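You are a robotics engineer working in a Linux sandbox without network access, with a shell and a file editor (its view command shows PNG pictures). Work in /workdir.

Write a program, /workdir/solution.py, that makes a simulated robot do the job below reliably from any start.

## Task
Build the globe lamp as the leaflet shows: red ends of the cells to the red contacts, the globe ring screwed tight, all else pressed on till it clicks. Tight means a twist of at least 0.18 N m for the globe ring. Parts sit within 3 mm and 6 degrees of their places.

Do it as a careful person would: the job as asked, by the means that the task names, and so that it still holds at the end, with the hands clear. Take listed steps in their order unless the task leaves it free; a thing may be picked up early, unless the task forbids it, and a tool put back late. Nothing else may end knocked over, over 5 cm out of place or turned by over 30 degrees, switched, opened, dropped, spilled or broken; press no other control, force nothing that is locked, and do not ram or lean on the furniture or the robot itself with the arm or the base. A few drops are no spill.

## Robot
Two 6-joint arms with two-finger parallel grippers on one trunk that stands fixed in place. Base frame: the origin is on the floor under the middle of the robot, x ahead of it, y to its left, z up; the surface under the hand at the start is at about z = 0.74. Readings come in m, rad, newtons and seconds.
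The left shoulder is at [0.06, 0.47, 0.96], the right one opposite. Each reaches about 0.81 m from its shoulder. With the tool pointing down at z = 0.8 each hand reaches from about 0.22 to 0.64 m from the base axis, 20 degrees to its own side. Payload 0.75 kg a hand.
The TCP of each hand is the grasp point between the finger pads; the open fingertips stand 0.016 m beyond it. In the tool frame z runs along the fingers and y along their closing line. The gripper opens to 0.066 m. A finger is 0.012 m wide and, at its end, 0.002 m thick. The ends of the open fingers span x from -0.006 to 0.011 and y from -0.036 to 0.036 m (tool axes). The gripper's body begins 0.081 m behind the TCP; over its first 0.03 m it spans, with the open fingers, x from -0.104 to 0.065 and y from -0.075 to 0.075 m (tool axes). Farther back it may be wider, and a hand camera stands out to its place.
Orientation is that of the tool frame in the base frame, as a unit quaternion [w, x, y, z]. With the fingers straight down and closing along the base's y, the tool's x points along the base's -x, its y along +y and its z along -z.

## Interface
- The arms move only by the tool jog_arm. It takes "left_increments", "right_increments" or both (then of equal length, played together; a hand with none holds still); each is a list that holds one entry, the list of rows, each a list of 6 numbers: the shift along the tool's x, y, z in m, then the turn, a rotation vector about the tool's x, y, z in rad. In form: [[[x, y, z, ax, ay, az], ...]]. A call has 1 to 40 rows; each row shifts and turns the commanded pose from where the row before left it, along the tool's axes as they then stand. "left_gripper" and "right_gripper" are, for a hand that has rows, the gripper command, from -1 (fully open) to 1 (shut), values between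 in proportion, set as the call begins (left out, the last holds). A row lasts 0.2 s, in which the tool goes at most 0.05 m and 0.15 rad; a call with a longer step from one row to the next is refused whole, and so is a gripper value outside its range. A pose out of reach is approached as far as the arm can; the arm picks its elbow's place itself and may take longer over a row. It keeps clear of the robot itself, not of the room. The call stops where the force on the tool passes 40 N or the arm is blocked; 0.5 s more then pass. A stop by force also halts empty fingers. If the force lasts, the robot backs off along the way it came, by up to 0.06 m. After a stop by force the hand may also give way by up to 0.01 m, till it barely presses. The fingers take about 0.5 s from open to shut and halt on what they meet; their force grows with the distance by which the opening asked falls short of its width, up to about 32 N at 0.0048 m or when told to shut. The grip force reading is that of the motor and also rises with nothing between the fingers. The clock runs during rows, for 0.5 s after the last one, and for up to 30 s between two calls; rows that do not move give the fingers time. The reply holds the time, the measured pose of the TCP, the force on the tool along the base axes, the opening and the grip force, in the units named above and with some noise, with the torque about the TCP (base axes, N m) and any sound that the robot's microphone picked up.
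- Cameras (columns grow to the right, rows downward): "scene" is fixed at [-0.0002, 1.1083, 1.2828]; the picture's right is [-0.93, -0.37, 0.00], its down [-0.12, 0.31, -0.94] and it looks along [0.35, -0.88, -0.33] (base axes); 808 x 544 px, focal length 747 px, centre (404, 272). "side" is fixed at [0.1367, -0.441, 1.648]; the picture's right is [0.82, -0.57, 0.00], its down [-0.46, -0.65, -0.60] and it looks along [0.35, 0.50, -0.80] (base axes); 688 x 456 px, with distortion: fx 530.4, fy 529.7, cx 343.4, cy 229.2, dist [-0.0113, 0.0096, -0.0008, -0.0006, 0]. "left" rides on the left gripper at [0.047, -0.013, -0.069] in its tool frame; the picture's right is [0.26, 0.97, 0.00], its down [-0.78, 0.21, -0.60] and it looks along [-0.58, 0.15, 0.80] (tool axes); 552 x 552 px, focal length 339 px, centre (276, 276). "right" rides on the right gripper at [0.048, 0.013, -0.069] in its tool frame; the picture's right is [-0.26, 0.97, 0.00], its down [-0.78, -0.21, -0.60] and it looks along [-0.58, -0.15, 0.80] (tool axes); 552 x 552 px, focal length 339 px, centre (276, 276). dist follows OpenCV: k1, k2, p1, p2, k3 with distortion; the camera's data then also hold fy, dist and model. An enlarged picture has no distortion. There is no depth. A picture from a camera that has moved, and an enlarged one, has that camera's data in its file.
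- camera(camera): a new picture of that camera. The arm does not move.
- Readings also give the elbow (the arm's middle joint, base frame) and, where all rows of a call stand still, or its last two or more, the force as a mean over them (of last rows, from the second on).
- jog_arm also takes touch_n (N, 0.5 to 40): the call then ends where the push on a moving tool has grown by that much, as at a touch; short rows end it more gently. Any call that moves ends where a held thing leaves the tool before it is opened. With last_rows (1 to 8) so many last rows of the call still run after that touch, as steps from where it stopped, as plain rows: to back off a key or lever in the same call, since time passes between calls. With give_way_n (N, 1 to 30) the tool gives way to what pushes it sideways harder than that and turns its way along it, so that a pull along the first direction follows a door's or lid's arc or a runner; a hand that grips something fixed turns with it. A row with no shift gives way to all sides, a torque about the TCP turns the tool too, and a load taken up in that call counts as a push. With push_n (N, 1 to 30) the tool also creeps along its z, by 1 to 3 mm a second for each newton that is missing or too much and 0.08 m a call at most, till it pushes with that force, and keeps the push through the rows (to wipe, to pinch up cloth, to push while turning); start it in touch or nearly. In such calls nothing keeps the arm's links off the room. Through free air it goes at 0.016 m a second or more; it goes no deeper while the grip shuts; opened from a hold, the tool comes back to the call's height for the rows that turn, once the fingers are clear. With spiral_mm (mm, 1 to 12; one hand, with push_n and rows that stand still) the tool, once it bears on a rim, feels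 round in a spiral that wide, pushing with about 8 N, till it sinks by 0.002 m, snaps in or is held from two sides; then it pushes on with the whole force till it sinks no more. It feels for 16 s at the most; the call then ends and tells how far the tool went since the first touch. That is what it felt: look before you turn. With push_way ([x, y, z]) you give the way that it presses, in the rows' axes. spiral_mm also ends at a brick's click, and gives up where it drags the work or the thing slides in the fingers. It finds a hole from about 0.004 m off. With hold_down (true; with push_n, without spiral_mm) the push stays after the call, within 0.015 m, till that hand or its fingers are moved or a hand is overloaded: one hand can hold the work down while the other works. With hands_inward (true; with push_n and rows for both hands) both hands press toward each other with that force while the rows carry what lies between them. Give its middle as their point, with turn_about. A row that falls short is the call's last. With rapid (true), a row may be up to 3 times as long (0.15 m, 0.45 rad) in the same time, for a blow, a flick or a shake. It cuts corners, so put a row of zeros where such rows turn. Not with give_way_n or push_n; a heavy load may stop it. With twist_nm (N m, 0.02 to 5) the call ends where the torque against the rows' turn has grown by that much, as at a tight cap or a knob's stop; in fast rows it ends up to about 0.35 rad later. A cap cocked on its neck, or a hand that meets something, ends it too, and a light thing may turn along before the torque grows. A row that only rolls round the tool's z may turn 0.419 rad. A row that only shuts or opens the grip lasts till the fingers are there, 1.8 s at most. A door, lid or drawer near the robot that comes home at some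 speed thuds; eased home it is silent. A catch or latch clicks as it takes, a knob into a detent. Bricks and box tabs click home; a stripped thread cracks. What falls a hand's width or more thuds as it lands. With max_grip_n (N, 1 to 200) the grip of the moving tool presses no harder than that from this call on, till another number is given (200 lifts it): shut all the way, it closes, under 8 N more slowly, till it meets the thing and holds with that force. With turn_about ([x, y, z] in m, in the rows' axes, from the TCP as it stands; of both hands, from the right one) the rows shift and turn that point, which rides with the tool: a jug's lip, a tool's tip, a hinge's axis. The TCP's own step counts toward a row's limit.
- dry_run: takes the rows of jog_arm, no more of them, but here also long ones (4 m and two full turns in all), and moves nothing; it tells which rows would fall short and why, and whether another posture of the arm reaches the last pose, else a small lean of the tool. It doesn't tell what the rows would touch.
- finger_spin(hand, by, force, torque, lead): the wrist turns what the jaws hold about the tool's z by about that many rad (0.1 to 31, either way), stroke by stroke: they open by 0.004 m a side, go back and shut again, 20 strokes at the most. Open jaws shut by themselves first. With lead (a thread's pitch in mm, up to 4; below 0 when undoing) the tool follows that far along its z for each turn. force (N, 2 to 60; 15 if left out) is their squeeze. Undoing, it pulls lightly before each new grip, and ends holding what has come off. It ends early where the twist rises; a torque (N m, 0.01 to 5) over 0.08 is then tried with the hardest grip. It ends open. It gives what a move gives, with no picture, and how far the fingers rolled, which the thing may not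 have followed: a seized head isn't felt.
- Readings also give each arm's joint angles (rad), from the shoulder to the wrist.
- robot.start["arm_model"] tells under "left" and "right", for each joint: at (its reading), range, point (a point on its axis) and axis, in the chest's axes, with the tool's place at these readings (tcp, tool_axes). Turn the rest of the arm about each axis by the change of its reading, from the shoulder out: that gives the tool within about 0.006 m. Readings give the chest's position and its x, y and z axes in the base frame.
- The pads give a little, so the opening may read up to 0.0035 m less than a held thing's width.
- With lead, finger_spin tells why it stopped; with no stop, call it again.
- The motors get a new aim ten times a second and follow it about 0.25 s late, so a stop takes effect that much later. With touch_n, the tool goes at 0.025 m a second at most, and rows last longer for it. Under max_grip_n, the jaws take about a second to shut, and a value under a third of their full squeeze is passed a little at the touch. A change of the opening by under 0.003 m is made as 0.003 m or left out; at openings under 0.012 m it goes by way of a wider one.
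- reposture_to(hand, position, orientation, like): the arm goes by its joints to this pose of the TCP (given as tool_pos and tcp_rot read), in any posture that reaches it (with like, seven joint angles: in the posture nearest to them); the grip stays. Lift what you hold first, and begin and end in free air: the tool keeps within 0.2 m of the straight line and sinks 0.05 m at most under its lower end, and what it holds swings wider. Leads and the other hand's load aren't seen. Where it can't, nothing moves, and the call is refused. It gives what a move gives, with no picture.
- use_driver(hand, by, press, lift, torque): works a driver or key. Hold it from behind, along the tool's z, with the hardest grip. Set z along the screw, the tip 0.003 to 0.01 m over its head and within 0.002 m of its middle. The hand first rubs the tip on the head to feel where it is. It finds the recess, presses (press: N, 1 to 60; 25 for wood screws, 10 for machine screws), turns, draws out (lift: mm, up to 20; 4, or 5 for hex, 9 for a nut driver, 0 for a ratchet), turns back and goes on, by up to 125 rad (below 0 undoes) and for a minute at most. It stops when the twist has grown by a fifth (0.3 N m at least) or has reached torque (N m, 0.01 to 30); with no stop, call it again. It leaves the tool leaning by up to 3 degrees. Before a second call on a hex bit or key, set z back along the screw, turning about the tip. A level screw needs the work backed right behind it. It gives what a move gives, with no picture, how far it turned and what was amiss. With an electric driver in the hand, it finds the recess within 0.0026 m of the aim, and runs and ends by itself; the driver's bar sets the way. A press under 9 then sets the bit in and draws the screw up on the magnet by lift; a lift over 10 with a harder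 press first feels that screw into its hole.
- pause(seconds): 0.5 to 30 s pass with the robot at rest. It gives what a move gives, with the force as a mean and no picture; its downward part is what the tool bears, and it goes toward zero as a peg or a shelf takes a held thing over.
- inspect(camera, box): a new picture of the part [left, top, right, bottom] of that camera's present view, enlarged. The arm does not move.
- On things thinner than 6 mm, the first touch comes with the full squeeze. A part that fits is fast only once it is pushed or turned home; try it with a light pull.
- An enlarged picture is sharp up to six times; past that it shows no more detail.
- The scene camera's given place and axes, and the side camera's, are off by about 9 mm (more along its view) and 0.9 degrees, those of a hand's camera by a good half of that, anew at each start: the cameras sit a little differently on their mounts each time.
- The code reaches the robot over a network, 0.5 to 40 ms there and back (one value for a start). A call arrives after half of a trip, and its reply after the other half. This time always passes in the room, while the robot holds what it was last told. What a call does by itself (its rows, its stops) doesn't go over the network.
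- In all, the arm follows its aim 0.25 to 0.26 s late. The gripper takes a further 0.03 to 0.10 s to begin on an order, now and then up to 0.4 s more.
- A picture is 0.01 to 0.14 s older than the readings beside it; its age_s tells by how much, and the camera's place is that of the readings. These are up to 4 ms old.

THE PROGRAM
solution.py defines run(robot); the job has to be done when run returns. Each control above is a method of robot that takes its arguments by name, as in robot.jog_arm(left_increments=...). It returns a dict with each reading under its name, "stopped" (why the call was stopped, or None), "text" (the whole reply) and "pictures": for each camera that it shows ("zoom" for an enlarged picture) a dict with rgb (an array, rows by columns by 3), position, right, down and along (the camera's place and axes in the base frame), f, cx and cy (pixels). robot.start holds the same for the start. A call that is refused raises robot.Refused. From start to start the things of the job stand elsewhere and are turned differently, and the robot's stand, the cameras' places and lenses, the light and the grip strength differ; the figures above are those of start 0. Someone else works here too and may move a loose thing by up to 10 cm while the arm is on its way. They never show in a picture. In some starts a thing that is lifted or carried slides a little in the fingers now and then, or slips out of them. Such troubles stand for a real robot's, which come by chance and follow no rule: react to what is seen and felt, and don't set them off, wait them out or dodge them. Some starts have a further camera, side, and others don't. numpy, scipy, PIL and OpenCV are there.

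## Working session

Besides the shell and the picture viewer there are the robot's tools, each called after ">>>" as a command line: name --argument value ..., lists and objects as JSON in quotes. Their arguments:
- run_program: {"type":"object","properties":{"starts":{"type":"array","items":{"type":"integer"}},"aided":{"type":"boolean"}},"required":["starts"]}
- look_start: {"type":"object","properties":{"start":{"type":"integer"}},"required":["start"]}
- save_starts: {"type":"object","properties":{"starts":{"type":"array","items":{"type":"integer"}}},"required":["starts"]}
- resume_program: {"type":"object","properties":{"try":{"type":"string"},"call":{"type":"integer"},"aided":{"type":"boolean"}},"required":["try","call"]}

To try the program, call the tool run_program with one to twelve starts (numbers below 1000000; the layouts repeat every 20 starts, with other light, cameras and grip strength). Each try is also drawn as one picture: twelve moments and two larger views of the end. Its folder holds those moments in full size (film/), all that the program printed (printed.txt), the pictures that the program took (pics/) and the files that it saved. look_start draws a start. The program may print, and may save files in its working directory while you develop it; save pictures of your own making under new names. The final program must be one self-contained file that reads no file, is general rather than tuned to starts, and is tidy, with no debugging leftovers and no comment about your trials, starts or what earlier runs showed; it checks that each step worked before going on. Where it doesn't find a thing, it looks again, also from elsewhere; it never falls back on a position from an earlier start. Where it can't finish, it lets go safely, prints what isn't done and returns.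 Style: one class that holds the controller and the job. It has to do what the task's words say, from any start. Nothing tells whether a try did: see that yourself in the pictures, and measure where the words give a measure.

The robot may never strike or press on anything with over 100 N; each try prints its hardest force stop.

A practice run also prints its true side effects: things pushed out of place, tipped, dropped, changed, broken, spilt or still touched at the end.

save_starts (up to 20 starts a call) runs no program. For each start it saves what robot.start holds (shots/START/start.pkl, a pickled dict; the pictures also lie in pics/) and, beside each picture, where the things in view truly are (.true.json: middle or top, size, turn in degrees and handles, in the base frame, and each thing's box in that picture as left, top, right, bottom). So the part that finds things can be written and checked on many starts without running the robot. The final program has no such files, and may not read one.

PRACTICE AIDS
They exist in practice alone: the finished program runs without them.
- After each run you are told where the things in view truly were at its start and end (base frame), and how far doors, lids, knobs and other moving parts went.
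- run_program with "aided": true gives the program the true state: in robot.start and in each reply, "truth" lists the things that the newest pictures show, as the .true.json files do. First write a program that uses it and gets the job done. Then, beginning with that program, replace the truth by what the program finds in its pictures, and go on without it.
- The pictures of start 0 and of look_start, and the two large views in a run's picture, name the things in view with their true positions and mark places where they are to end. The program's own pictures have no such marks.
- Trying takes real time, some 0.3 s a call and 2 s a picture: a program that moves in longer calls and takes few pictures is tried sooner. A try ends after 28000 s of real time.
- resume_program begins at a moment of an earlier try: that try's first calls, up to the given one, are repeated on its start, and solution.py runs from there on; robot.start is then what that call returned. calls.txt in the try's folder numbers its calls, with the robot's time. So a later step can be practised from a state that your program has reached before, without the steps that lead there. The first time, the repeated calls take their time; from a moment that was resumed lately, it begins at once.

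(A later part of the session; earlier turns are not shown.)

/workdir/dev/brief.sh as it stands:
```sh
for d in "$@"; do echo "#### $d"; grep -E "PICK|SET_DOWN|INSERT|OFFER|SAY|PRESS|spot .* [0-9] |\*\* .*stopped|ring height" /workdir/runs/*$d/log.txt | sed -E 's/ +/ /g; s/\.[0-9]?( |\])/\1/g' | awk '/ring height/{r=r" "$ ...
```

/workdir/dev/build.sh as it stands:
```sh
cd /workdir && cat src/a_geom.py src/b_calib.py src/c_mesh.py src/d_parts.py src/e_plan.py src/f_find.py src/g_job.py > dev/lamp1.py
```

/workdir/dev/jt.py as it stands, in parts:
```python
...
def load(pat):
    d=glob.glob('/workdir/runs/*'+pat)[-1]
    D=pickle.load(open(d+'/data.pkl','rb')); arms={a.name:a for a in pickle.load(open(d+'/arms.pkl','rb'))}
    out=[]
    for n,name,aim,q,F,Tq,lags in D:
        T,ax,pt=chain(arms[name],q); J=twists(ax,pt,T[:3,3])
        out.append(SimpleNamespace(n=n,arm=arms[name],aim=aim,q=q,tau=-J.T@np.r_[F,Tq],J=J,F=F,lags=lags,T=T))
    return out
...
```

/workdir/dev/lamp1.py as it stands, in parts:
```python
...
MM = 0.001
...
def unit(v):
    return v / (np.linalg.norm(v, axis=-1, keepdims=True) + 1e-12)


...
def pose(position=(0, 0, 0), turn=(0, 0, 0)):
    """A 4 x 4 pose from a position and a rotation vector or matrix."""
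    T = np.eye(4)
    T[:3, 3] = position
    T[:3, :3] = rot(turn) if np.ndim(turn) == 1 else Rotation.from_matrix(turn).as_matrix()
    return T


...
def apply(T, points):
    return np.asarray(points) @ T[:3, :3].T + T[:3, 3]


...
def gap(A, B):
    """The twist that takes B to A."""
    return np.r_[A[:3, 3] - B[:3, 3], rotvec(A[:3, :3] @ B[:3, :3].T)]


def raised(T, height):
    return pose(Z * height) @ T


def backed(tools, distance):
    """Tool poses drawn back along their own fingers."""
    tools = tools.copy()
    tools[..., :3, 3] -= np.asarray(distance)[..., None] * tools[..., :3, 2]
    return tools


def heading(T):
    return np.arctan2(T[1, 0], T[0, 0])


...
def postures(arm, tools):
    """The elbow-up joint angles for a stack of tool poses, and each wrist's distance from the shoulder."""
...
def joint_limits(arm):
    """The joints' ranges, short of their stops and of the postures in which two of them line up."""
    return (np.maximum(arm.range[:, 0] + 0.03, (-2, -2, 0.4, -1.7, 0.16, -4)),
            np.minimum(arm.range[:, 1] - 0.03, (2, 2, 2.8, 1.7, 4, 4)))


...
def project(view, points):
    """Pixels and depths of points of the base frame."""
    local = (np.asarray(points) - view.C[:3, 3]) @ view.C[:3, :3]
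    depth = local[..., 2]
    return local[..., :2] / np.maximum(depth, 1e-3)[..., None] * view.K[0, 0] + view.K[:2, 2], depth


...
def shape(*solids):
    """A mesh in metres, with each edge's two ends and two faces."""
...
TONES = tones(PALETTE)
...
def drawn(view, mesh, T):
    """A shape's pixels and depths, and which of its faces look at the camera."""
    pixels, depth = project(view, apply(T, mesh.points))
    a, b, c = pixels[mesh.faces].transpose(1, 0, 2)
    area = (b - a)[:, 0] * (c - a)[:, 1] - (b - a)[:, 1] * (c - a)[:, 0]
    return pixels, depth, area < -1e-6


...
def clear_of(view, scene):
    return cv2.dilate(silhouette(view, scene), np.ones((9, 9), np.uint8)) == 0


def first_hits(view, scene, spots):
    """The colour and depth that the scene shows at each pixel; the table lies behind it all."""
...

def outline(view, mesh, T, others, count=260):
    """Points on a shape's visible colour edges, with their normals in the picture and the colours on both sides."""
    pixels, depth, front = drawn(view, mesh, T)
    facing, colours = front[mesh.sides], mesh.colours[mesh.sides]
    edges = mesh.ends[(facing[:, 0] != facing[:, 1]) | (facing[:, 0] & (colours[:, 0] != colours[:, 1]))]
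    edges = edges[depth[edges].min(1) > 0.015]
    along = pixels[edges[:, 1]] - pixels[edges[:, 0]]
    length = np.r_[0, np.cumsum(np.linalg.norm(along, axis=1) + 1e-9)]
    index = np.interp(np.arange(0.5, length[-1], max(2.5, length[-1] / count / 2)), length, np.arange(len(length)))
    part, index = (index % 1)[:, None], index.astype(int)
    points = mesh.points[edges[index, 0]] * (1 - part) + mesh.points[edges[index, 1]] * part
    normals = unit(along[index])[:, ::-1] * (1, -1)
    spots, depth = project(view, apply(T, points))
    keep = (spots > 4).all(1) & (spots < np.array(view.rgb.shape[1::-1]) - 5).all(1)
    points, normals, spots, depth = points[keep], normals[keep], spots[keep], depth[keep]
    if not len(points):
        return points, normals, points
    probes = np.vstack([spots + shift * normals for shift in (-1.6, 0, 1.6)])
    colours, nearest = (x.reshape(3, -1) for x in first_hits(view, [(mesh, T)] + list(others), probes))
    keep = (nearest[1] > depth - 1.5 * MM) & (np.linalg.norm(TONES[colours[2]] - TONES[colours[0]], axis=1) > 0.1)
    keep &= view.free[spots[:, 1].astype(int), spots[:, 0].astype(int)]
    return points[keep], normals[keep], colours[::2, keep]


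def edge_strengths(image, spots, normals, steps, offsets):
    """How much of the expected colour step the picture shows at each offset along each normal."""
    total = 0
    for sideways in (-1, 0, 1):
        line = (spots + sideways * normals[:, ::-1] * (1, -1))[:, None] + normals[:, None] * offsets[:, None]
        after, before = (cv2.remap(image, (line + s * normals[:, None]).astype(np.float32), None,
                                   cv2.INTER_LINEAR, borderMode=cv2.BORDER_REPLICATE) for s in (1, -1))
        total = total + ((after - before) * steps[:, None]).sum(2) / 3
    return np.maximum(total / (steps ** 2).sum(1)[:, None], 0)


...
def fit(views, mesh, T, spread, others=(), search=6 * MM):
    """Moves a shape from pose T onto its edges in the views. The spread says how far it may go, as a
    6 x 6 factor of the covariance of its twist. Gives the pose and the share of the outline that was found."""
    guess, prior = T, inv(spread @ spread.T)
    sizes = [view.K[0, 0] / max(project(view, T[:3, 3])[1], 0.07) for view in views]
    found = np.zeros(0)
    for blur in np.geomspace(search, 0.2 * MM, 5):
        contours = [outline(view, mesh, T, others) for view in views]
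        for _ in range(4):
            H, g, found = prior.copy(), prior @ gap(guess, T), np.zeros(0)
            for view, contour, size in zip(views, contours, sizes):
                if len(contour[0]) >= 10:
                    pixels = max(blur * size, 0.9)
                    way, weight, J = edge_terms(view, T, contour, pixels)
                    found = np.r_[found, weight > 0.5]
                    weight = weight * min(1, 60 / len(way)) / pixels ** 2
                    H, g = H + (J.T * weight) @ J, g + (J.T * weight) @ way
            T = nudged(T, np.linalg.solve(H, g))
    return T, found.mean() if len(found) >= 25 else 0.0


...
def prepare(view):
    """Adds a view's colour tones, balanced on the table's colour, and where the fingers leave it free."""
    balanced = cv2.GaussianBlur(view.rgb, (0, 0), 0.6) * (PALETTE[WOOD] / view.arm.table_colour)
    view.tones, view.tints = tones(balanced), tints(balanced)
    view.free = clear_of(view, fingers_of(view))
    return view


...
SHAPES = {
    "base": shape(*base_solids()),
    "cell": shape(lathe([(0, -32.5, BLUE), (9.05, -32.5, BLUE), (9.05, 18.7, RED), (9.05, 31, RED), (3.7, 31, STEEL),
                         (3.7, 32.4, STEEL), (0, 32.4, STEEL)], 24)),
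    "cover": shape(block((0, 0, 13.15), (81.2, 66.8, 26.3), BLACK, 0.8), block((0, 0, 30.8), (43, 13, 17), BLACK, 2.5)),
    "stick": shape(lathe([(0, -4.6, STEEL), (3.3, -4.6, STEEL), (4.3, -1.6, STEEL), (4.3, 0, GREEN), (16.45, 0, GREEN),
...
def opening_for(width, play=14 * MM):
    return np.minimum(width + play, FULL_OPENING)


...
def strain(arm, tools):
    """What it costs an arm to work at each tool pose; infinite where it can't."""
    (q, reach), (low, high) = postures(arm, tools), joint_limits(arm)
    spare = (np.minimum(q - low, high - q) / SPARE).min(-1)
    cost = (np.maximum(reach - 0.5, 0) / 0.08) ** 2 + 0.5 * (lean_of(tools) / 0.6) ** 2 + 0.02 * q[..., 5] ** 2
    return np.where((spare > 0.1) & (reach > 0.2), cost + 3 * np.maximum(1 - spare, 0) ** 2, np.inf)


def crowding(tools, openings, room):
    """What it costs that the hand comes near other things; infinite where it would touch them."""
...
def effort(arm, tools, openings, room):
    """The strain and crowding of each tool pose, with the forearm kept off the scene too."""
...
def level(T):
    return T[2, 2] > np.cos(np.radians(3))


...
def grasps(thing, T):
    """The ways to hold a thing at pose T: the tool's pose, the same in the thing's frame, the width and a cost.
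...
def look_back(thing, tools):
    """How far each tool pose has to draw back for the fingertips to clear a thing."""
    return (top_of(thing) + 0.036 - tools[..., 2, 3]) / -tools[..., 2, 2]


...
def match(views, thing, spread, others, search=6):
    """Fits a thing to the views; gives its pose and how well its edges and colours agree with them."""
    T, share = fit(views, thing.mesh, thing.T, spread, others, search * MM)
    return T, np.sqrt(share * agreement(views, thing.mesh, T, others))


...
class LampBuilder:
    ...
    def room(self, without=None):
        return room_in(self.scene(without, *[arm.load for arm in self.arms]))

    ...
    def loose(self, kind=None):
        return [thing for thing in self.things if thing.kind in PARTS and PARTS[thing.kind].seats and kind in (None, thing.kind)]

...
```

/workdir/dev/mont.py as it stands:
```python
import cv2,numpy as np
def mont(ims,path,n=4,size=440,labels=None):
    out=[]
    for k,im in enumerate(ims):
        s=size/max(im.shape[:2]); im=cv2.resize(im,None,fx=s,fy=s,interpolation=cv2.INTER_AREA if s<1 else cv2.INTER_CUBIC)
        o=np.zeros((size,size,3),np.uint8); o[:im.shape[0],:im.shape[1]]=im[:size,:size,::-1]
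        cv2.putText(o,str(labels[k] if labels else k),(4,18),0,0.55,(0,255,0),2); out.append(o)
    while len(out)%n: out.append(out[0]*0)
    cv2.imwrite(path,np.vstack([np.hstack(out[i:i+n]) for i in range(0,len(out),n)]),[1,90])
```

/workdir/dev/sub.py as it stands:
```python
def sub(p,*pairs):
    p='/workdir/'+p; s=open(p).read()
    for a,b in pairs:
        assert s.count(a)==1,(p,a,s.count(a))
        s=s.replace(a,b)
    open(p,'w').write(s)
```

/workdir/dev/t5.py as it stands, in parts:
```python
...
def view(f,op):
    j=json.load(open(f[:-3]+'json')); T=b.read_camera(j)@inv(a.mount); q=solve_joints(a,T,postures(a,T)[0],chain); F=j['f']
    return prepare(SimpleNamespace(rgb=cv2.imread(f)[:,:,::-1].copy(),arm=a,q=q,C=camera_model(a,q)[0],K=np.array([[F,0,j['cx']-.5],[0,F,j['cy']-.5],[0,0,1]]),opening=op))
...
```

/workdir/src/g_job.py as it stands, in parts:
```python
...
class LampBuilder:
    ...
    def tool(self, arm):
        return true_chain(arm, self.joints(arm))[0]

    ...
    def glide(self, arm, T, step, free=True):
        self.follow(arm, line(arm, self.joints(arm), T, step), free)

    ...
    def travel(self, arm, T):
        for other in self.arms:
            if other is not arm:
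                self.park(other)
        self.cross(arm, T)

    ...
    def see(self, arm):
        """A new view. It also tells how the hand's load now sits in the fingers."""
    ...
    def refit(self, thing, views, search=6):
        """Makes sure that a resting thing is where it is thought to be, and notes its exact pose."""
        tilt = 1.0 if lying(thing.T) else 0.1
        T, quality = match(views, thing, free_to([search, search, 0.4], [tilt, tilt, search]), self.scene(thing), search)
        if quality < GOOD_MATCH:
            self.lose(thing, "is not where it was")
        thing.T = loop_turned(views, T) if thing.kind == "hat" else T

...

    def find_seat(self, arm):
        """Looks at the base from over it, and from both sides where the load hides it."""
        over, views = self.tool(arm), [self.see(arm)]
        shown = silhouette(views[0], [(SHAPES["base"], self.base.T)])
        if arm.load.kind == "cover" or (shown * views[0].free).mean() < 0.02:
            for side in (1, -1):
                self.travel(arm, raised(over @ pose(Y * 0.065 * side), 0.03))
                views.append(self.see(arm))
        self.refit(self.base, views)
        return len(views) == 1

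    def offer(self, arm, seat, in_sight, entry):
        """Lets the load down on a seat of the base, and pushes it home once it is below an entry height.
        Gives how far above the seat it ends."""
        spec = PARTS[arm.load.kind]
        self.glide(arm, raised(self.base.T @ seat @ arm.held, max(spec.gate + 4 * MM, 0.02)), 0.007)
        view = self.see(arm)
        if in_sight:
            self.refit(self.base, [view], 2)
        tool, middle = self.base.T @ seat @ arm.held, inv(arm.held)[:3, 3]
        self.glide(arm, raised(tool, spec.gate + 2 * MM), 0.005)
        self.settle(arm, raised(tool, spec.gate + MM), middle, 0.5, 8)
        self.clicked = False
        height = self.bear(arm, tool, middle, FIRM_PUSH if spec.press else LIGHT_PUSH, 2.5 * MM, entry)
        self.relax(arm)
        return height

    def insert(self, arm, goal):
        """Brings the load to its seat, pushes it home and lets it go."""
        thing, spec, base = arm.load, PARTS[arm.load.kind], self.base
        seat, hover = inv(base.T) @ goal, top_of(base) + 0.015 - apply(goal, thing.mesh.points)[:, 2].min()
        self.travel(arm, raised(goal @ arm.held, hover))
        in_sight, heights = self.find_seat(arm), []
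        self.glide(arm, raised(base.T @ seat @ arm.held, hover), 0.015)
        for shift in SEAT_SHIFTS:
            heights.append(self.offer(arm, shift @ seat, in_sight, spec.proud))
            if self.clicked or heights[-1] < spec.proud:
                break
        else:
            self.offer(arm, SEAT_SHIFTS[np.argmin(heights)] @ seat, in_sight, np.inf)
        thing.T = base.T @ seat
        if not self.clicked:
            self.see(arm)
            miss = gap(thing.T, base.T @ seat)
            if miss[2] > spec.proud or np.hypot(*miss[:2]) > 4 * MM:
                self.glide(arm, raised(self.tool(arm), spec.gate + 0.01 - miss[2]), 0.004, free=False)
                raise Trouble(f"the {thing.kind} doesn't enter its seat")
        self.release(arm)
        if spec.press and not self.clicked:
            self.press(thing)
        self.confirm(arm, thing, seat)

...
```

>>> run_program --starts '[33,34,35,36,40,44]'

```text
start 33: the program ran to its end; ended at 477 s after 248 calls; force stops 0; side effects: none; picture: runs/029_start33/film.png
truly, at the start (base frame, m): lamp base middle [0.546, 0.041, 0.761], turned -98.0 degrees; lamp globe middle [0.639, 0.365, 0.78], turned 78.0 degrees; lamp cell middle [0.394, -0.151, 0.757], turned -68.0 degrees; lamp cell middle [0.435, -0.135, 0.757], turned -68.0 degrees; cell cover middle [0.517, -0.365, 0.759], turned -68.0 degrees; light stick middle [0.649, -0.035, 0.753], turned -50.0 degrees; globe ring middle [0.365, 0.16, 0.749], turned 13.0 degrees; lamp hat middle [0.424, 0.017, 0.756], turned -63.0 degrees; cell rest middle [0.413, -0.144, 0.746], turned -68.0 degrees; wooden ring middle [0.449, 0.205, 0.745], turned -86.0 degrees
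truly, at the end (base frame, m): lamp base middle [0.314, 0.0, 0.761], turned -90.0 degrees; lamp globe middle [0.639, 0.365, 0.78], turned 78.0 degrees; lamp cell middle [0.297, -0.038, 0.776], turned -90.0 degrees; lamp cell middle [0.331, -0.038, 0.776], turned -91.0 degrees; cell cover middle [0.314, -0.038, 0.784], turned 90.0 degrees; light stick middle [0.649, -0.035, 0.753], turned -50.0 degrees; globe ring middle [0.365, 0.16, 0.749], turned 13.0 degrees; lamp hat middle [0.424, 0.017, 0.756], turned -63.0 degrees; wooden ring middle [0.449, 0.205, 0.745], turned -86.0 degrees
Trouble: the stick is out of the hands' reach
Trouble: the stick is out of the hands' reach
Trouble: the stick is out of the hands' reach
Trouble: the stick is out of the hands' reach
Trouble: the stick is out of the hands' reach
Trouble: the stick is out of the hands' reach
Trouble: the stick is out of the hands' reach
Not done: the light stick, the globe, the globe ring, tightening the ring, the hat
calls 248 pics 67 real 651 cpu 74 rss 457

start 34: the program ran to its end; ended at 657 s after 296 calls; force stops 0; side effects: none; picture: runs/029_start34/film.png
truly, at the start (base frame, m): lamp base middle [0.49, 0.049, 0.761], turned -97.0 degrees; lamp globe middle [0.57, 0.252, 0.78], turned 41.0 degrees; lamp cell middle [0.331, -0.064, 0.757], turned -126.0 degrees; lamp cell middle [0.367, -0.09, 0.757], turned -126.0 degrees; cell cover middle [0.566, -0.159, 0.759], turned 92.0 degrees; light stick middle [0.336, 0.314, 0.753], turned -100.0 degrees; globe ring middle [0.335, 0.145, 0.749], turned 41.0 degrees; lamp hat middle [0.507, 0.394, 0.756], turned 121.0 degrees; cell rest middle [0.348, -0.076, 0.746], turned -126.0 degrees; wooden ring middle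 [0.433, 0.22, 0.745], turned -91.0 degrees
truly, at the end (base frame, m): lamp base middle [0.335, 0.049, 0.761], turned -180.0 degrees; lamp globe middle [0.57, 0.252, 0.78], turned 41.0 degrees; lamp cell middle [0.297, 0.031, 0.776], turned 180.0 degrees; lamp cell middle [0.297, 0.065, 0.776], turned -179.0 degrees; cell cover middle [0.297, 0.048, 0.784], turned -179.0 degrees; light stick middle [0.333, 0.31, 0.753], turned -127.0 degrees; globe ring middle [0.335, 0.145, 0.749], turned 41.0 degrees; lamp hat middle [0.507, 0.394, 0.756], turned 121.0 degrees; wooden ring middle [0.433, 0.22, 0.745], turned -91.0 degrees
Trouble: the base is not where it was
Trouble: the base is not where it was
Trouble: the base is not where it was
Trouble: the base is not where it was
Trouble: the base is not where it was
Trouble: the base is not where it was
Trouble: the base is not where it was
Not done: the light stick, the globe, the globe ring, tightening the ring, the hat
calls 296 pics 93 real 969 cpu 91 rss 457

start 35: the program ran to its end; ended at 794 s after 478 calls; force stops 0; side effects: none; picture: runs/029_start35/film.png
truly, at the start (base frame, m): lamp base middle [0.354, -0.076, 0.761], turned -113.0 degrees; lamp globe middle [0.519, -0.241, 0.78], turned 125.0 degrees; lamp cell middle [0.367, -0.303, 0.757], turned -110.0 degrees; lamp cell middle [0.408, -0.318, 0.757], turned -110.0 degrees; cell cover middle [0.45, -0.455, 0.759], turned 104.0 degrees; light stick middle [0.611, 0.017, 0.753], turned -34.0 degrees; globe ring middle [0.538, 0.133, 0.749], turned 157.0 degrees; lamp hat middle [0.64, -0.074, 0.756], turned -96.0 degrees; wooden ring middle [0.462, -0.039, 0.745], turned -101.0 degrees; cell rest middle [0.386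, -0.31, 0.746], turned -110.0 degrees
truly, at the end (base frame, m): lamp base middle [0.309, -0.072, 0.761], turned -92.0 degrees; lamp globe middle [0.31, -0.021, 0.817], turned 158.0 degrees; lamp cell middle [0.325, -0.11, 0.776], turned -92.0 degrees; lamp cell middle [0.291, -0.109, 0.776], turned -91.0 degrees; cell cover middle [0.308, -0.11, 0.784], turned -92.0 degrees; light stick middle [0.311, -0.021, 0.791], turned 47.0 degrees; globe ring middle [0.311, -0.022, 0.779], turned 125.0 degrees; lamp hat middle [0.31, -0.021, 0.865], turned -91.0 degrees; cell rest middle [0.386, -0.311, 0.746], turned -110.0 degrees
The lamp is built.
calls 478 pics 94 real 1294 cpu 104 rss 457

start 36: the program ran to its end; ended at 821 s after 484 calls; force stops 0; side effects: none; picture: runs/029_start36/film.png
truly, at the start (base frame, m): lamp base middle [0.474, 0.028, 0.761], turned 11.0 degrees; lamp globe middle [0.566, 0.374, 0.78], turned -60.0 degrees; lamp cell middle [0.484, -0.115, 0.757], turned -63.0 degrees; lamp cell middle [0.524, -0.095, 0.757], turned -63.0 degrees; cell cover middle [0.492, -0.235, 0.759], turned -152.0 degrees; light stick middle [0.619, 0.083, 0.753], turned 58.0 degrees; globe ring middle [0.406, 0.331, 0.749], turned 50.0 degrees; lamp hat middle [0.592, 0.258, 0.756], turned -116.0 degrees; cell rest middle [0.502, -0.106, 0.746], turned -63.0 degrees; wooden ring middle [0.409, 0.235, 0.745], turned -84.0 degrees
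truly, at the end (base frame, m): lamp base middle [0.309, 0.007, 0.761], turned -89.0 degrees; lamp globe middle [0.31, 0.057, 0.817], turned -108.0 degrees; lamp cell middle [0.328, -0.031, 0.776], turned -89.0 degrees; lamp cell middle [0.294, -0.031, 0.777], turned -88.0 degrees; cell cover middle [0.311, -0.031, 0.784], turned -89.0 degrees; light stick middle [0.309, 0.057, 0.791], turned 86.0 degrees; globe ring middle [0.309, 0.057, 0.779], turned 5.0 degrees; lamp hat middle [0.31, 0.057, 0.865], turned -88.0 degrees; wooden ring middle [0.409, 0.235, 0.745], turned -84.0 degrees
Trouble: the base is not where it was
Trouble: the hat is not where it was
The lamp is built.
calls 484 pics 93 real 1340 cpu 103 rss 457

start 40: the program ran to its end; ended at 786 s after 461 calls; force stops 0; side effects: none; picture: runs/029_start40/film.png
truly, at the start (base frame, m): lamp base middle [0.522, 0.026, 0.761], turned 120.0 degrees; lamp globe middle [0.333, 0.102, 0.78], turned 28.0 degrees; lamp cell middle [0.356, -0.094, 0.757], turned -74.0 degrees; lamp cell middle [0.398, -0.082, 0.757], turned -74.0 degrees; cell cover middle [0.541, -0.275, 0.759], turned -54.0 degrees; light stick middle [0.528, 0.172, 0.757], turned -134.0 degrees; globe ring middle [0.623, 0.279, 0.749], turned 17.0 degrees; lamp hat middle [0.369, 0.275, 0.756], turned -161.0 degrees; cell rest middle [0.375, -0.089, 0.746], turned -74.0 degrees; wooden ring middle [0.524, 0.207, 0.745], turned -80.0 degrees
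truly, at the end (base frame, m): lamp base middle [0.355, 0.048, 0.761], turned -137.0 degrees; lamp globe middle [0.392, 0.081, 0.817], turned 24.0 degrees; lamp cell middle [0.339, 0.009, 0.776], turned -138.0 degrees; lamp cell middle [0.316, 0.034, 0.777], turned -137.0 degrees; cell cover middle [0.327, 0.022, 0.784], turned 43.0 degrees; light stick middle [0.392, 0.082, 0.79], turned 81.0 degrees; globe ring middle [0.392, 0.082, 0.779], turned -20.0 degrees; lamp hat middle [0.392, 0.081, 0.865], turned -137.0 degrees
Trouble: the base is not where it was
The lamp is built.
calls 461 pics 90 real 1302 cpu 108 rss 457

start 44: the program ran to its end; ended at 687 s after 329 calls; force stops 0; side effects: none; picture: runs/029_start44/film.png
truly, at the start (base frame, m): lamp base middle [0.511, -0.004, 0.761], turned -77.0 degrees; lamp globe middle [0.387, 0.229, 0.78], turned -110.0 degrees; lamp cell middle [0.544, -0.19, 0.757], turned -54.0 degrees; lamp cell middle [0.579, -0.165, 0.757], turned -54.0 degrees; cell cover middle [0.407, -0.062, 0.759], turned 7.0 degrees; light stick middle [0.617, 0.05, 0.753], turned -147.0 degrees; globe ring middle [0.614, 0.348, 0.749], turned 46.0 degrees; lamp hat middle [0.54, 0.246, 0.756], turned -136.0 degrees; wooden ring middle [0.436, 0.168, 0.745], turned -76.0 degrees; cell rest middle [0.56, -0.179, 0.746], turned -54.0 degrees
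truly, at the end (base frame, m): lamp base middle [0.285, -0.023, 0.761], turned -91.0 degrees; lamp globe middle [0.466, 0.269, 0.78], turned -111.0 degrees; lamp cell middle [0.302, -0.061, 0.777], turned -91.0 degrees; lamp cell middle [0.268, -0.06, 0.776], turned -91.0 degrees; cell cover middle [0.285, -0.061, 0.784], turned 90.0 degrees; light stick middle [0.287, 0.028, 0.79], turned 68.0 degrees; globe ring middle [0.614, 0.348, 0.749], turned 46.0 degrees; lamp hat middle [0.54, 0.246, 0.756], turned -136.0 degrees
Trouble: the base is not where it was
Trouble: the base is not where it was
Trouble: the base is not where it was
Trouble: the base is not where it was
Trouble: the base is not where it was
Trouble: the base is not where it was
Trouble: the base is not where it was
Not done: the globe, the globe ring, tightening the ring, the hat
calls 329 pics 93 real 1065 cpu 106 rss 457
```

```bash
cd /workdir; for r in 34 44 36 40; do echo "## $r"; grep -B2 "LOSE" runs/029_start$r/log.txt | grep -E "match (base|hat)" | sed -E 's/ +/ /g' | cut -c1-120 | head -5; done; sh dev/brief.sh 029_start34 | tail -22 | head -12
```

```text
## 34
[201 370] match base pic [53, 54, 55] s6 q 0.00 col 0.93 [-0.3 -0.9 -0. ] [ 0. -0. 0.2]
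[215 414] match base pic [59, 60, 61] s6 q 0.00 col 0.92 [-0.7 -1.4 0.1] [-0. 0. 0.4]
[229 458] match base pic [65, 66, 67] s6 q 0.00 col 0.93 [-0.8 -1.3 0.2] [-0. 0. 0.6]
[243 502] match base pic [71, 72, 73] s6 q 0.00 col 0.93 [0. 0. 0.] [0. 0. 0.]
[257 546] match base pic [77, 78, 79] s6 q 0.00 col 0.91 [0. 0. 0.] [0. 0. 0.]
## 44
[258 467] match base pic [67] s6 q 0.00 col 0.81 [ 0.4 0.6 -0.1] [-0. 0. 0.6]
[268 500] match base pic [71] s6 q 0.00 col 0.86 [ 0.5 -0.1 -0.2] [-0. 0. 0.1]
[278 534] match base pic [75] s6 q 0.00 col 0.87 [ 0.5 -0.1 -0.2] [-0. 0. 0.1]
[288 567] match base pic [79] s6 q 0.00 col 0.87 [ 0.3 0.3 -0.4] [-0. 0. 0.2]
[298 600] match base pic [83] s6 q 0.00 col 0.87 [ 0.4 -0.1 -0.3] [-0. 0. 0.1]
## 36
[394 668] match base pic [77] s8 q 0.00 col 0.94 [ 0.9 -0.8 -0.4] [-0. -0.1 0.5]
[441 746] match hat pic [84] s6 q 0.05 col 0.09 [ -8.6 -11.1 -0. ] [ 0. -0. -1.9]
## 40
[254 444] match base pic [60] s2 q 0.00 col 0.84 [ 0.4 -0.1 0.2] [ 0. -0. 0.1]
[195 356] INSERT stick left lean 60 [388 51 30] tilt 0 yaw -120.0
[201 370] SAY Trouble: the base is not where it was
[209 398] spot base 3 [338 51 -0] tilt 1 yaw -179.3
[209 398] INSERT stick left lean 59 [387 51 30] tilt 1 yaw -119.3
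[215 414] SAY Trouble: the base is not where it was
[223 442] spot base 3 [338 51 -0] tilt 1 yaw -179.4
[223 442] INSERT stick left lean 59 [387 51 30] tilt 1 yaw -119.4
[229 458] SAY Trouble: the base is not where it was
[237 486] spot base 3 [338 51 -0] tilt 1 yaw -179.5
[237 486] INSERT stick left lean 59 [388 51 30] tilt 1 yaw -119.4
[243 502] SAY Trouble: the base is not where it was
[251 530] spot base 3 [338 51 -0] tilt 1 yaw -179.5
```

```bash
cd /workdir/dev; cat > om.py <<'EOF'
import sys,glob,cv2
from mont import mont
ims=[];names=[]
for spec in sys.argv[3:]:
    run,sel=spec.split(':'); d=sorted(glob.glob(f'/workdir/runs/*{run}'))[-1]
    for k in [k for p in sel.split(',') for r in [list(map(int,p.split('-')))] for k in range(r[0],r[-1]+1)]:
        ims.append(cv2.imread(d+'/o%03d.jpg'%k)[:,:,::-1]); names.append(run[-3:]+':'+str(k))
mont(ims,'a.jpg',int(sys.argv[1]),int(sys.argv[2]),names)
EOF
python3 om.py 3 420 029_start34:53-55 029_start44:67 029_start36:77 029_start40:60
```

```text
(no output)
```

View /workdir/dev/a.jpg

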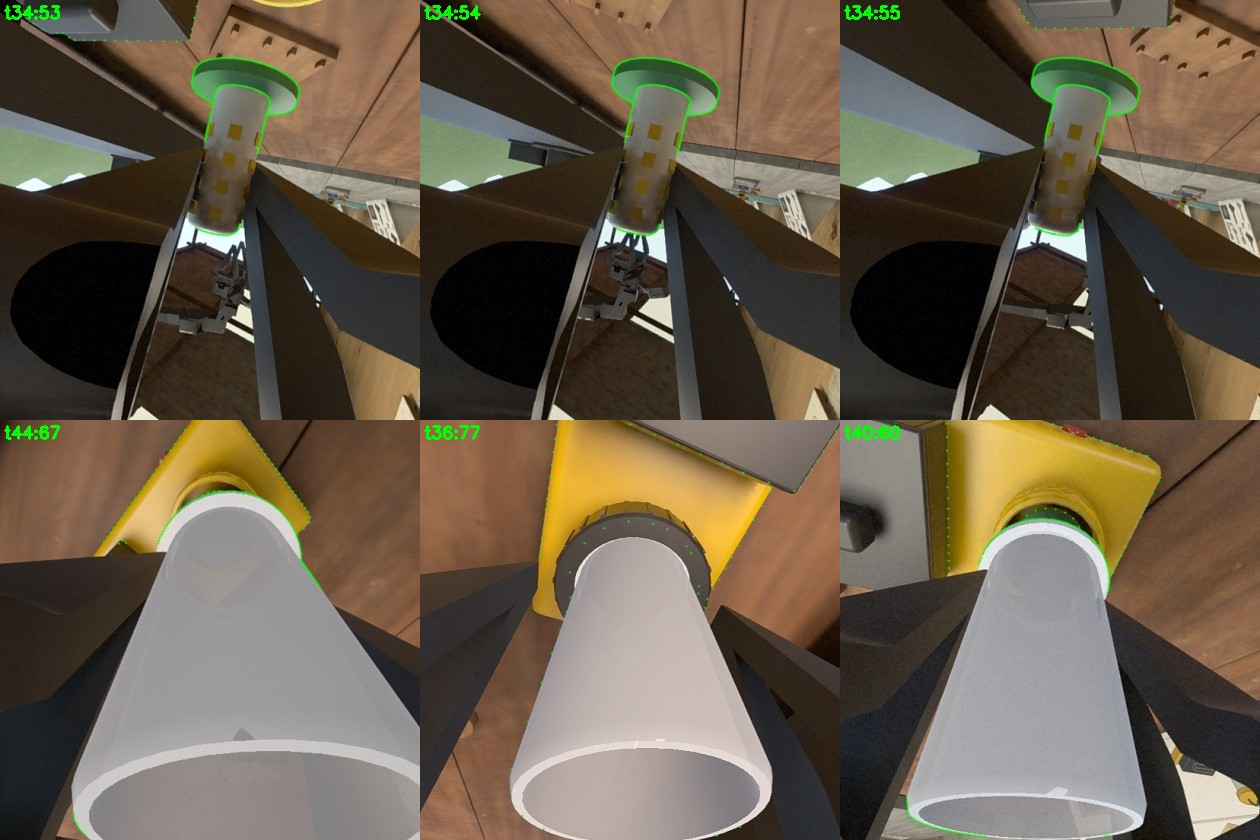

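```bash
cd /workdir/dev; cat > p3.py <<'EOF'
from sub import sub
s=open('/workdir/src/c_mesh.py').read()
a=s.index('def outline('); b=s.index('def edge_strengths(')
s=s[:a]+'''def edge_points(view, mesh, T):
    """Evenly spaced points on a shape's outline and colour edges in the free part of a view, with their normals."""
    pixels, depth, front = drawn(view, mesh, T)
    facing, colours = front[mesh.sides], mesh.colours[mesh.sides]
    edges = mesh.ends[(facing[:, 0] != facing[:, 1]) | (facing[:, 0] & (colours[:, 0] != colours[:, 1]))]
    edges = edges[depth[edges].min(1) > 0.015]
    along = pixels[edges[:, 1]] - pixels[edges[:, 0]]
    length = np.r_[0, np.cumsum(np.linalg.norm(along, axis=1) + 1e-9)]
    index = np.interp(np.arange(0.5, length[-1], 2.5), length, np.arange(len(length)))
    part, index = index % 1, index.astype(int)
    shares = np.c_[1 - part, part] / depth[edges[index]]
    points = (mesh.points[edges[index]] * shares[..., None]).sum(1) / shares.sum(1)[:, None]
    spots = project(view, apply(T, points))[0].astype(int)
    keep = (spots > 4).all(1) & (spots < np.array(view.rgb.shape[1::-1]) - 5).all(1)
    keep[keep] = view.free[spots[keep, 1], spots[keep, 0]]
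    return points[keep], unit(along[index[keep]])[:, ::-1] * (1, -1)


def outline(view, mesh, T, others, count=200):
    """Points on a shape's visible colour edges, with their normals in the picture and the colours on both sides."""
    points, normals = edge_points(view, mesh, T)
    spots, depth = project(view, apply(T, points))
    keep, colours = np.zeros(len(points), bool), np.zeros((3, len(points)), int)
    for some in np.array_split(np.argsort(np.arange(len(points)) * 0.618034 % 1), len(points) // 250 + 1):
        if len(some) and keep.sum() < count:
            probes = np.vstack([spots[some] + shift * normals[some] for shift in (-1.6, 0, 1.6)])
            colours[:, some], nearest = (x.reshape(3, -1) for x in first_hits(view, [(mesh, T), *others], probes))
            contrast = np.linalg.norm(TONES[colours[2, some]] - TONES[colours[0, some]], axis=1)
            keep[some] = (nearest[1] > depth[some] - 1.5 * MM) & (contrast > 0.1)
    return points[keep], normals[keep], colours[::2, keep]


'''+s[b:]
s=s.replace('len(found) >= 25','len(found) >= 40')
open('/workdir/src/c_mesh.py','w').write(s)
EOF
python3 p3.py; sh build.sh; cat > views.py <<'EOF'
from lamp1 import *
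import pickle,glob,time,sys
np.set_printoptions(precision=1,suppress=True,linewidth=200)
def dgap(A,C): d=gap(A,C); return '%s %s'%(d[:3]*1000,np.degrees(d[3:]))
def loadv(d,k,arms=None):
    if '/' not in d: d=sorted(glob.glob('/workdir/runs/*'+d))[-1]
    arms=arms or {a.name:a for a in pickle.load(open(d+'/arms.pkl','rb'))}
    p=pickle.load(open(d+'/v%03d.pkl'%k,'rb'))
    return prepare(SimpleNamespace(rgb=cv2.imdecode(p['png'],1),arm=arms[p['arm']],q=p['q'],C=p['C'],K=p['K'],opening=p['opening'],asked=p.get('asked',[]),shown=p['shown'],k=k,d=d))
def allv(pat):
    for d in sorted(glob.glob('/workdir/runs/'+pat)):
        arms={a.name:a for a in pickle.load(open(d+'/arms.pkl','rb'))}
        for f in sorted(glob.glob(d+'/v*.pkl'))[24:]: yield loadv(d,int(f[-7:-4]),arms)
def held_in(v): return [a for a in v.asked if a[0]!='base' and a[5]==2 and any(b[0]==a[0] and b[5]==8 for b in v.asked)]
EOF
cat > t15.py <<'EOF'
from views import *
from collections import defaultdict
res=defaultdict(list)
for v in allv('029_*'):
    h=held_in(v)
    if h and 'base' in v.shown:
        v.free&=clear_of(v,[(h[0][1],h[0][6])]); b=[a for a in v.asked if a[0]=='base']
        if b:
            _,mesh,T0,spread,others,search,T1,q1=b[0]; t=time.time()
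            T,q=match([v],SimpleNamespace(mesh=mesh,T=T0),spread,others,search); t=time.time()-t
            res[h[0][0],search].append('%d/%.2f/%.1f'%(len(outline(v,mesh,T,others,9999)[0]),q,np.linalg.norm(gap(T,T1)[:3])*1000))
            res['t',0].append('%.1f'%t)
        else: res[h[0][0],'multi'].append('%d'%len(outline(v,SHAPES['base'],v.shown['base'][0],[],9999)[0]))
for k,x in res.items(): print(k,*x[:20])
EOF
python3 t15.py; grep -h -E "INSERT|OFFER|PRESS" ../runs/029*/log.txt | awk '/INSERT/{k=$4;next}{r[k]=r[k]" "$4$5} END{for(k in r)print k,r[k]}' | sed 's/clicked/c/g'
```

```text
('cell', 6) 611/0.93/0.1 778/0.84/0.1 589/0.73/0.0 763/0.79/0.1 501/0.87/0.1 706/0.90/0.0 445/0.88/0.1 379/0.82/0.1 635/0.90/0.1 751/0.85/0.1 516/0.85/0.1 748/0.78/0.2
('t', 0) 0.2 0.2 0.4 0.4 0.3 0.2 0.4 0.3 0.3 0.2 0.4 0.4 0.9 0.9 0.6 0.6 1.6 1.4 0.5 0.8
('cell', 2) 647/0.90/0.1 814/0.82/0.1 649/0.76/0.0 785/0.77/0.1 591/0.83/0.0 779/0.86/0.1 548/0.89/0.1 428/0.79/0.1 706/0.86/0.1 736/0.81/0.1 521/0.81/0.1 853/0.76/0.1
('cover', 'multi') 111 283 428 120 216 145 124 281 589 52 205 268 93 333 381 25 190 313
('stick', 'multi') 56 0 0 75 0 0 82 0 0 3 0 0 0 0 0 73 0 0 41 0
('stick', 6) 277/0.72/0.1 279/0.91/0.0 212/0.94/0.0 284/0.93/0.0
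('stick', 2) 321/0.75/0.2 337/0.90/0.0 274/0.91/0.1 323/0.82/0.0
('globe', 6) 262/0.81/0.1 318/0.83/0.0 296/0.67/0.0 265/0.73/0.2 155/0.89/0.3 158/0.92/0.2 155/0.93/0.3 157/0.93/0.4 159/0.92/0.3 156/0.93/0.2 157/0.91/0.3
('globe', 2) 267/0.83/0.2 245/0.89/0.1 230/0.70/0.1 376/0.85/0.1
('ring', 6) 337/0.93/0.1 351/0.95/0.0 276/0.87/0.2
('ring', 2) 330/0.92/0.1 323/0.95/0.0 323/0.87/0.1
('hat', 6) 282/0.78/0.1 294/0.84/0.1 312/0.67/0.2
('hat', 2) 285/0.71/0.1 301/0.76/0.0 319/0.67/0.0
cell  1.0c 1.5c 1.9c 1.2c 0.8c 1.2c 0.7c 2.4c 1.1c 1.0c 2.4c 0.5c
hat  0.3c 0.8c 0.4c
ring  -0.1 -0.6 0.5
globe  0.7 0.5 0.2
stick  0.3c -2.0c -1.0c -1.1c
cover  -0.0c -0.3c -0.2c 0.2c -0.3c -0.2c
```

```bash
cd /workdir/dev; cat > p4.py <<'EOF'
from sub import sub
s=open('/workdir/src/g_job.py').read()
a=s.index('    def find_seat('); b=s.index('    def offer(')
s=s[:a]+'''    def look_past(self, arm, search):
        """Checks the base's pose in a new view, unless the load hides too much of it; tells whether it could."""
        view = self.see(arm)
        in_sight = arm.load.kind != "cover" and len(outline(view, self.base.mesh, self.base.T, [])[0]) > 140
        if in_sight:
            self.refit(self.base, [view], search)
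        return in_sight

    def look_around(self, arm):
        """Checks the base's pose from both sides, with the camera turned down where it looks level."""
        over, views = self.tool(arm), []
        for side in (1, -1):
            self.travel(arm, raised(over @ pose(Y * 0.065 * side, Y * 0.55 * (over[2, 0] < -0.7)), 0.03))
            views.append(self.see(arm))
        self.refit(self.base, views)

'''+s[b:]
open('/workdir/src/g_job.py','w').write(s)
sub('src/g_job.py',
('''        view = self.see(arm)
        if in_sight:
            self.refit(self.base, [view], 2)
        tool''','''        self.look_past(arm, 2)
        tool'''),
('seat, in_sight, entry','seat, entry'),('seat, in_sight, spec','seat, spec'),('seat, in_sight, np','seat, np'),
('''        in_sight, heights = self.find_seat(arm), []
        self.glide(arm, raised(base.T @ seat @ arm.held, hover), 0.015)
''','''        if not self.look_past(arm, 6):
            self.look_around(arm)
        self.glide(arm, raised(base.T @ seat @ arm.held, hover), 0.015)
        heights = []
'''))
EOF
python3 p4.py; sh build.sh; for r in 35 36 40 44; do sh brief.sh 029_start$r | grep -E "stick|####"; done; ls ../runs/029_start33/state*; python3 om.py 3 500 029_start33:47-49
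```

```text
#### 029_start35
[196 328] PICK stick left cost 7 w 33 lean 35>32 [595 32 17] tilt 99 yaw -51 -> [460 225 16] tilt 100 yaw 60.0
[211 351] SET_DOWN stick left lean 30 [510 300 16] tilt 100 yaw -120.0
[219 368] PICK stick left cost 2 w 17 lean 40>60 [508 300 16] tilt 100 yaw -117 -> [310 -25 29] tilt 0 yaw -120.3
[232 386] INSERT stick left lean 59 [310 -25 29] tilt 0 yaw -120.3
#### 029_start36
[199 347] PICK stick left cost 3 w 17 lean 50>53 [626 54 16] tilt 100 yaw 97 -> [310 49 30] tilt 0 yaw -120.6
[212 368] INSERT stick left lean 53 [310 49 30] tilt 0 yaw -120.6
#### 029_start40
[200 360] PICK stick left cost 4 w 17 lean 33>58 [537 161 17 ] tilt 89 yaw 125 -> [407 51 30] tilt 0 yaw -105.2
[215 382] INSERT stick left lean 58 [407 51 30] tilt 0 yaw -105.2
#### 029_start44
[186 347] PICK stick left cost 6 w 4 lean 41>41 [627 64 16] tilt 101 yaw -127 -> [510 50 16] tilt 100 yaw 180.0
[199 369] SET_DOWN stick left lean 43 [510 50 16] tilt 100 yaw 180.0
[207 388] PICK stick left cost 2 w 17 lean 48>53 [509 49 17] tilt 100 yaw -177 -> [284 27 30] tilt 0 yaw -121.1
[219 408] INSERT stick left lean 53 [284 27 30] tilt 0 yaw -121.1
../runs/029_start33/state1.pkl
../runs/029_start33/state121.pkl
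../runs/029_start33/state150.pkl
../runs/029_start33/state198.pkl
../runs/029_start33/state52.pkl
```

View /workdir/dev/a.jpg

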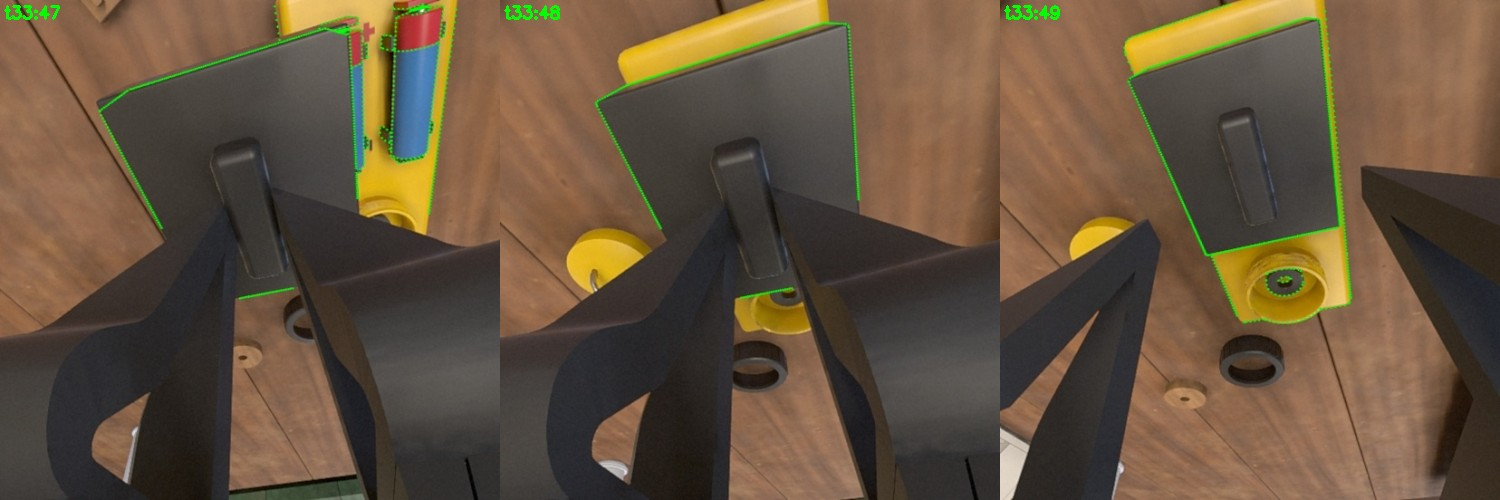

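```bash
cd /workdir/dev; cat > t16.py <<'EOF'
from views import *
S=pickle.load(open('../runs/029_start33/state198.pkl','rb')); B=LampBuilder.__new__(LampBuilder); vars(B).update(S)
for t in B.things: print(t.kind,t.T[:3,3]*1000,round(np.degrees(heading(t.T))))
st=B.loose('stick')[0]; room=B.room(st)
tools,held,widths,costs=grasps(st,st.T)
for arm in B.arms:
  s=strain(arm,tools); c=crowding(tools,opening_for(widths),room); e=effort(arm,tools,opening_for(widths),room); bk=backed(tools,look_back(st,tools))
  for w in np.unique(widths):
    m=widths==w; print(arm.name,w,m.sum(),'strain',np.isfinite(s[m]).sum(),'crowd',np.isfinite(c[m]).sum(),'both',np.isfinite((s+c)[m]).sum(),'effort',np.isfinite(e[m]).sum(),'back',np.isfinite((e+effort(arm,bk,opening_for(widths),room))[m]).sum())
    q,reach=postures(arm,tools); k=np.flatnonzero(m&np.isfinite(c)); k=k[np.argsort(reach[k])[:3]]
    for i in k: print('     reach %.3f'%reach[i],q[i].round(2).tolist(),'z',tools[i,:3,2].round(2).tolist(),'y',tools[i,:3,1].round(2).tolist())
EOF
python3 t16.py; grep -E "ring height|SET_DOWN base|INSERT" ../runs/029_start40/log.txt | cut -c1-110
```

```text
leaflet [691.  93. 740.] -90
base [311.8   0.9 739.9] -90
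globe [636.  366.2 740.4] 9
hat [421.3  17.7 740. ] -64
ring [362.6 160.4 740.4] -171
stick [647.1 -14.  756.5] 89
cell rest [ 432.6 -135.3  740. ] -68
cell rest [ 391.7 -151.6  740. ] -68
wooden ring [446.7 205.3 739.8] 87
left 0.004 30 strain 0 crowd 15 both 0 effort 0 back 0
     reach 0.654 [0.91, 1.49, 0.2, -0.99, 1.04, 1.05] z [0.83, 0.1, -0.55] y [-0.0, 0.98, 0.18]
     reach 0.664 [0.9, 1.46, 0.2, -0.84, 1.11, -2.19] z [0.74, 0.12, -0.66] y [0.0, -0.98, -0.18]
     reach 0.667 [0.89, 1.45, 0.2, -0.83, 1.11, 0.94] z [0.74, 0.12, -0.66] y [-0.0, 0.98, 0.18]
left 0.017 125 strain 0 crowd 52 both 0 effort 0 back 0
     reach 0.680 [0.72, 1.4, 0.2, -0.02, 1.05, 2.06] z [0.34, -0.3, -0.89] y [-0.92, 0.07, -0.38]
     reach 0.683 [0.73, 1.39, 0.2, -0.02, 1.05, -1.07] z [0.34, -0.3, -0.89] y [0.92, -0.07, 0.38]
     reach 0.693 [0.81, 1.4, 0.2, -0.38, 1.13, 2.26] z [0.49, -0.05, -0.87] y [-0.87, 0.09, -0.49]
left 0.033 222 strain 0 crowd 83 both 0 effort 0 back 0
     reach 0.638 [0.55, 1.48, 0.2, 0.75, 0.88, -1.69] z [0.2, -0.76, -0.62] y [0.92, -0.07, 0.38]
     reach 0.639 [0.58, 1.45, 0.2, 0.55, 0.88, 1.61] z [0.24, -0.66, -0.71] y [-0.92, 0.07, -0.38]
     reach 0.640 [0.59, 1.45, 0.2, 0.54, 0.88, -1.52] z [0.24, -0.66, -0.71] y [0.92, -0.07, 0.38]
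left 0.052000000000000005 30 strain 0 crowd 13 both 0 effort 0 back 0
     reach 0.669 [0.87, 1.46, 0.2, -0.76, 0.98, 1.03] z [0.74, 0.0, -0.67] y [-0.0, 1.0, 0.0]
     reach 0.678 [0.86, 1.44, 0.2, -0.61, 1.06, -2.21] z [0.64, 0.0, -0.77] y [0.0, -1.0, -0.0]
     reach 0.681 [0.85, 1.43, 0.2, -0.6, 1.06, 0.92] z [0.64, 0.0, -0.77] y [-0.0, 1.0, 0.0]
right 0.004 30 strain 0 crowd 15 both 0 effort 0 back 0
     reach 0.594 [0.82, 1.31, 0.6, -1.05, 0.66, 1.62] z [0.83, 0.1, -0.55] y [-0.0, 0.98, 0.18]
     reach 0.600 [0.8, 1.34, 0.49, -0.74, 0.72, -1.81] z [0.74, 0.12, -0.66] y [0.0, -0.98, -0.18]
     reach 0.602 [0.79, 1.35, 0.43, -0.71, 0.75, 1.29] z [0.74, 0.12, -0.66] y [-0.0, 0.98, 0.18]
right 0.017 125 strain 0 crowd 52 both 0 effort 0 back 0
     reach 0.613 [0.47, 1.49, 0.2, 0.75, 0.94, -1.42] z [0.2, 0.73, -0.65] y [-0.97, 0.04, -0.25]
     reach 0.615 [0.6, 1.43, 0.2, 0.12, 0.97, 2.16] z [0.37, 0.38, -0.85] y [0.92, -0.07, 0.38]
     reach 0.617 [0.5, 1.47, 0.2, 0.56, 0.97, 1.86] z [0.22, 0.63, -0.74] y [0.97, -0.04, 0.25]
right 0.033 222 strain 0 crowd 83 both 0 effort 0 back 0
     reach 0.607 [0.53, 1.5, 0.2, 0.7, 0.8, -1.43] z [0.3, 0.72, -0.62] y [-0.92, 0.07, -0.38]
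     reach 0.610 [0.56, 1.47, 0.2, 0.48, 0.83, 1.89] z [0.33, 0.62, -0.71] y [0.92, -0.07, 0.38]
     reach 0.612 [0.57, 1.47, 0.2, 0.47, 0.83, -1.24] z [0.33, 0.62, -0.71] y [-0.92, 0.07, -0.38]
right 0.052000000000000005 30 strain 0 crowd 13 both 0 effort 0 back 0
     reach 0.616 [0.79, 1.48, 0.2, -0.72, 0.93, 1.1] z [0.74, 0.0, -0.67] y [-0.0, 1.0, 0.0]
     reach 0.626 [0.77, 1.45, 0.2, -0.56, 1.02, -2.16] z [0.64, 0.0, -0.77] y [0.0, -1.0, -0.0]
     reach 0.630 [0.77, 1.45, 0.2, -0.55, 1.02, 0.98] z [0.64, 0.0, -0.77] y [-0.0, 1.0, 0.0]
[62 167] SET_DOWN base right lean 40 [360.  25.  -0.] tilt 0.0 yaw -150.0
[82 210] INSERT cell right lean 16 [336.8  -9.3  35.9] tilt 90.0 yaw -149.7
[121 259] INSERT cell right lean 16 [321.6  21.1  36.1] tilt 90.0 yaw -149.8
[165 312] INSERT cover right lean 8 [331.5   7.4  23.9] tilt 0.2 yaw 30.1
[215 382] INSERT stick left lean 58 [407.3  51.9  30.2] tilt 0.2 yaw -105.2
[249 434] INSERT globe left lean 8 [406.6  50.9  37.8] tilt 0.2 yaw 89.5
[262 472] INSERT globe left lean 9 [392.6  84.3  37. ] tilt 1.3 yaw 90.4
[298 521] INSERT ring left lean 25 [391.9  83.6  36.7] tilt 1.2 yaw 90.3
[331 570]    ring height 36.9 base [357.1  49.4  -0.8] tilt 0.7 yaw -134.6
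[333 573]    ring height 36.8 base [357.7  49.   -0.5] tilt 0.5 yaw -134.2
[350 598]    ring height 34.9 base [356.8  49.    0.6] tilt 0.3 yaw -134.6
[353 614]    ring height 35.1 base [357.5  48.9   0.3] tilt 0.4 yaw -134.3
[368 638]    ring height 33.2 base [357.1  49.1   0.6] tilt 0.4 yaw -134.6
[371 655]    ring height 33.3 base [357.4  48.8   0.4] tilt 0.5 yaw -134.3
[390 682]    ring height 31.5 base [357.   49.2   0.5] tilt 0.5 yaw -134.7
[393 699]    ring height 31.6 base [357.4  49.    0.4] tilt 0.5 yaw -134.5
[420 730]    ring height 30.6 base [353.7  50.9   0.3] tilt 0.3 yaw -136.7
[436 752] INSERT hat left lean 9 [390.   84.6 109.2] tilt 0.3 yaw -136.7
```

```bash
cd /workdir/dev; cat >> t16.py <<'EOF'
np.set_printoptions(precision=3)
print('LIM',arm.range.T,joint_limits(arm),arm.errors,arm.shoulder,arm.hand_length)
EOF
python3 t16.py | grep -A4 LIM
```

```text
LIM [[-3.054 -1.815  0.035 -3.054 -1.833 -3.054]
 [ 3.054  1.222  3.107  3.054  2.199  3.054]] (array([-2.   , -1.785,  0.4  , -1.7  ,  0.16 , -3.024]), array([2.   , 1.192, 2.8  , 1.7  , 2.169, 3.024])) [-0.001 -0.001 -0.001  0.001  0.004 -0.004 -0.008 -0.003  0.012  0.005 -0.047  0.     0.001  0.002 -0.001 -0.    -0.001  0.    -0.006  0.004 -0.001] [ 0.06 -0.47  0.96] 0.1997200290406548
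```

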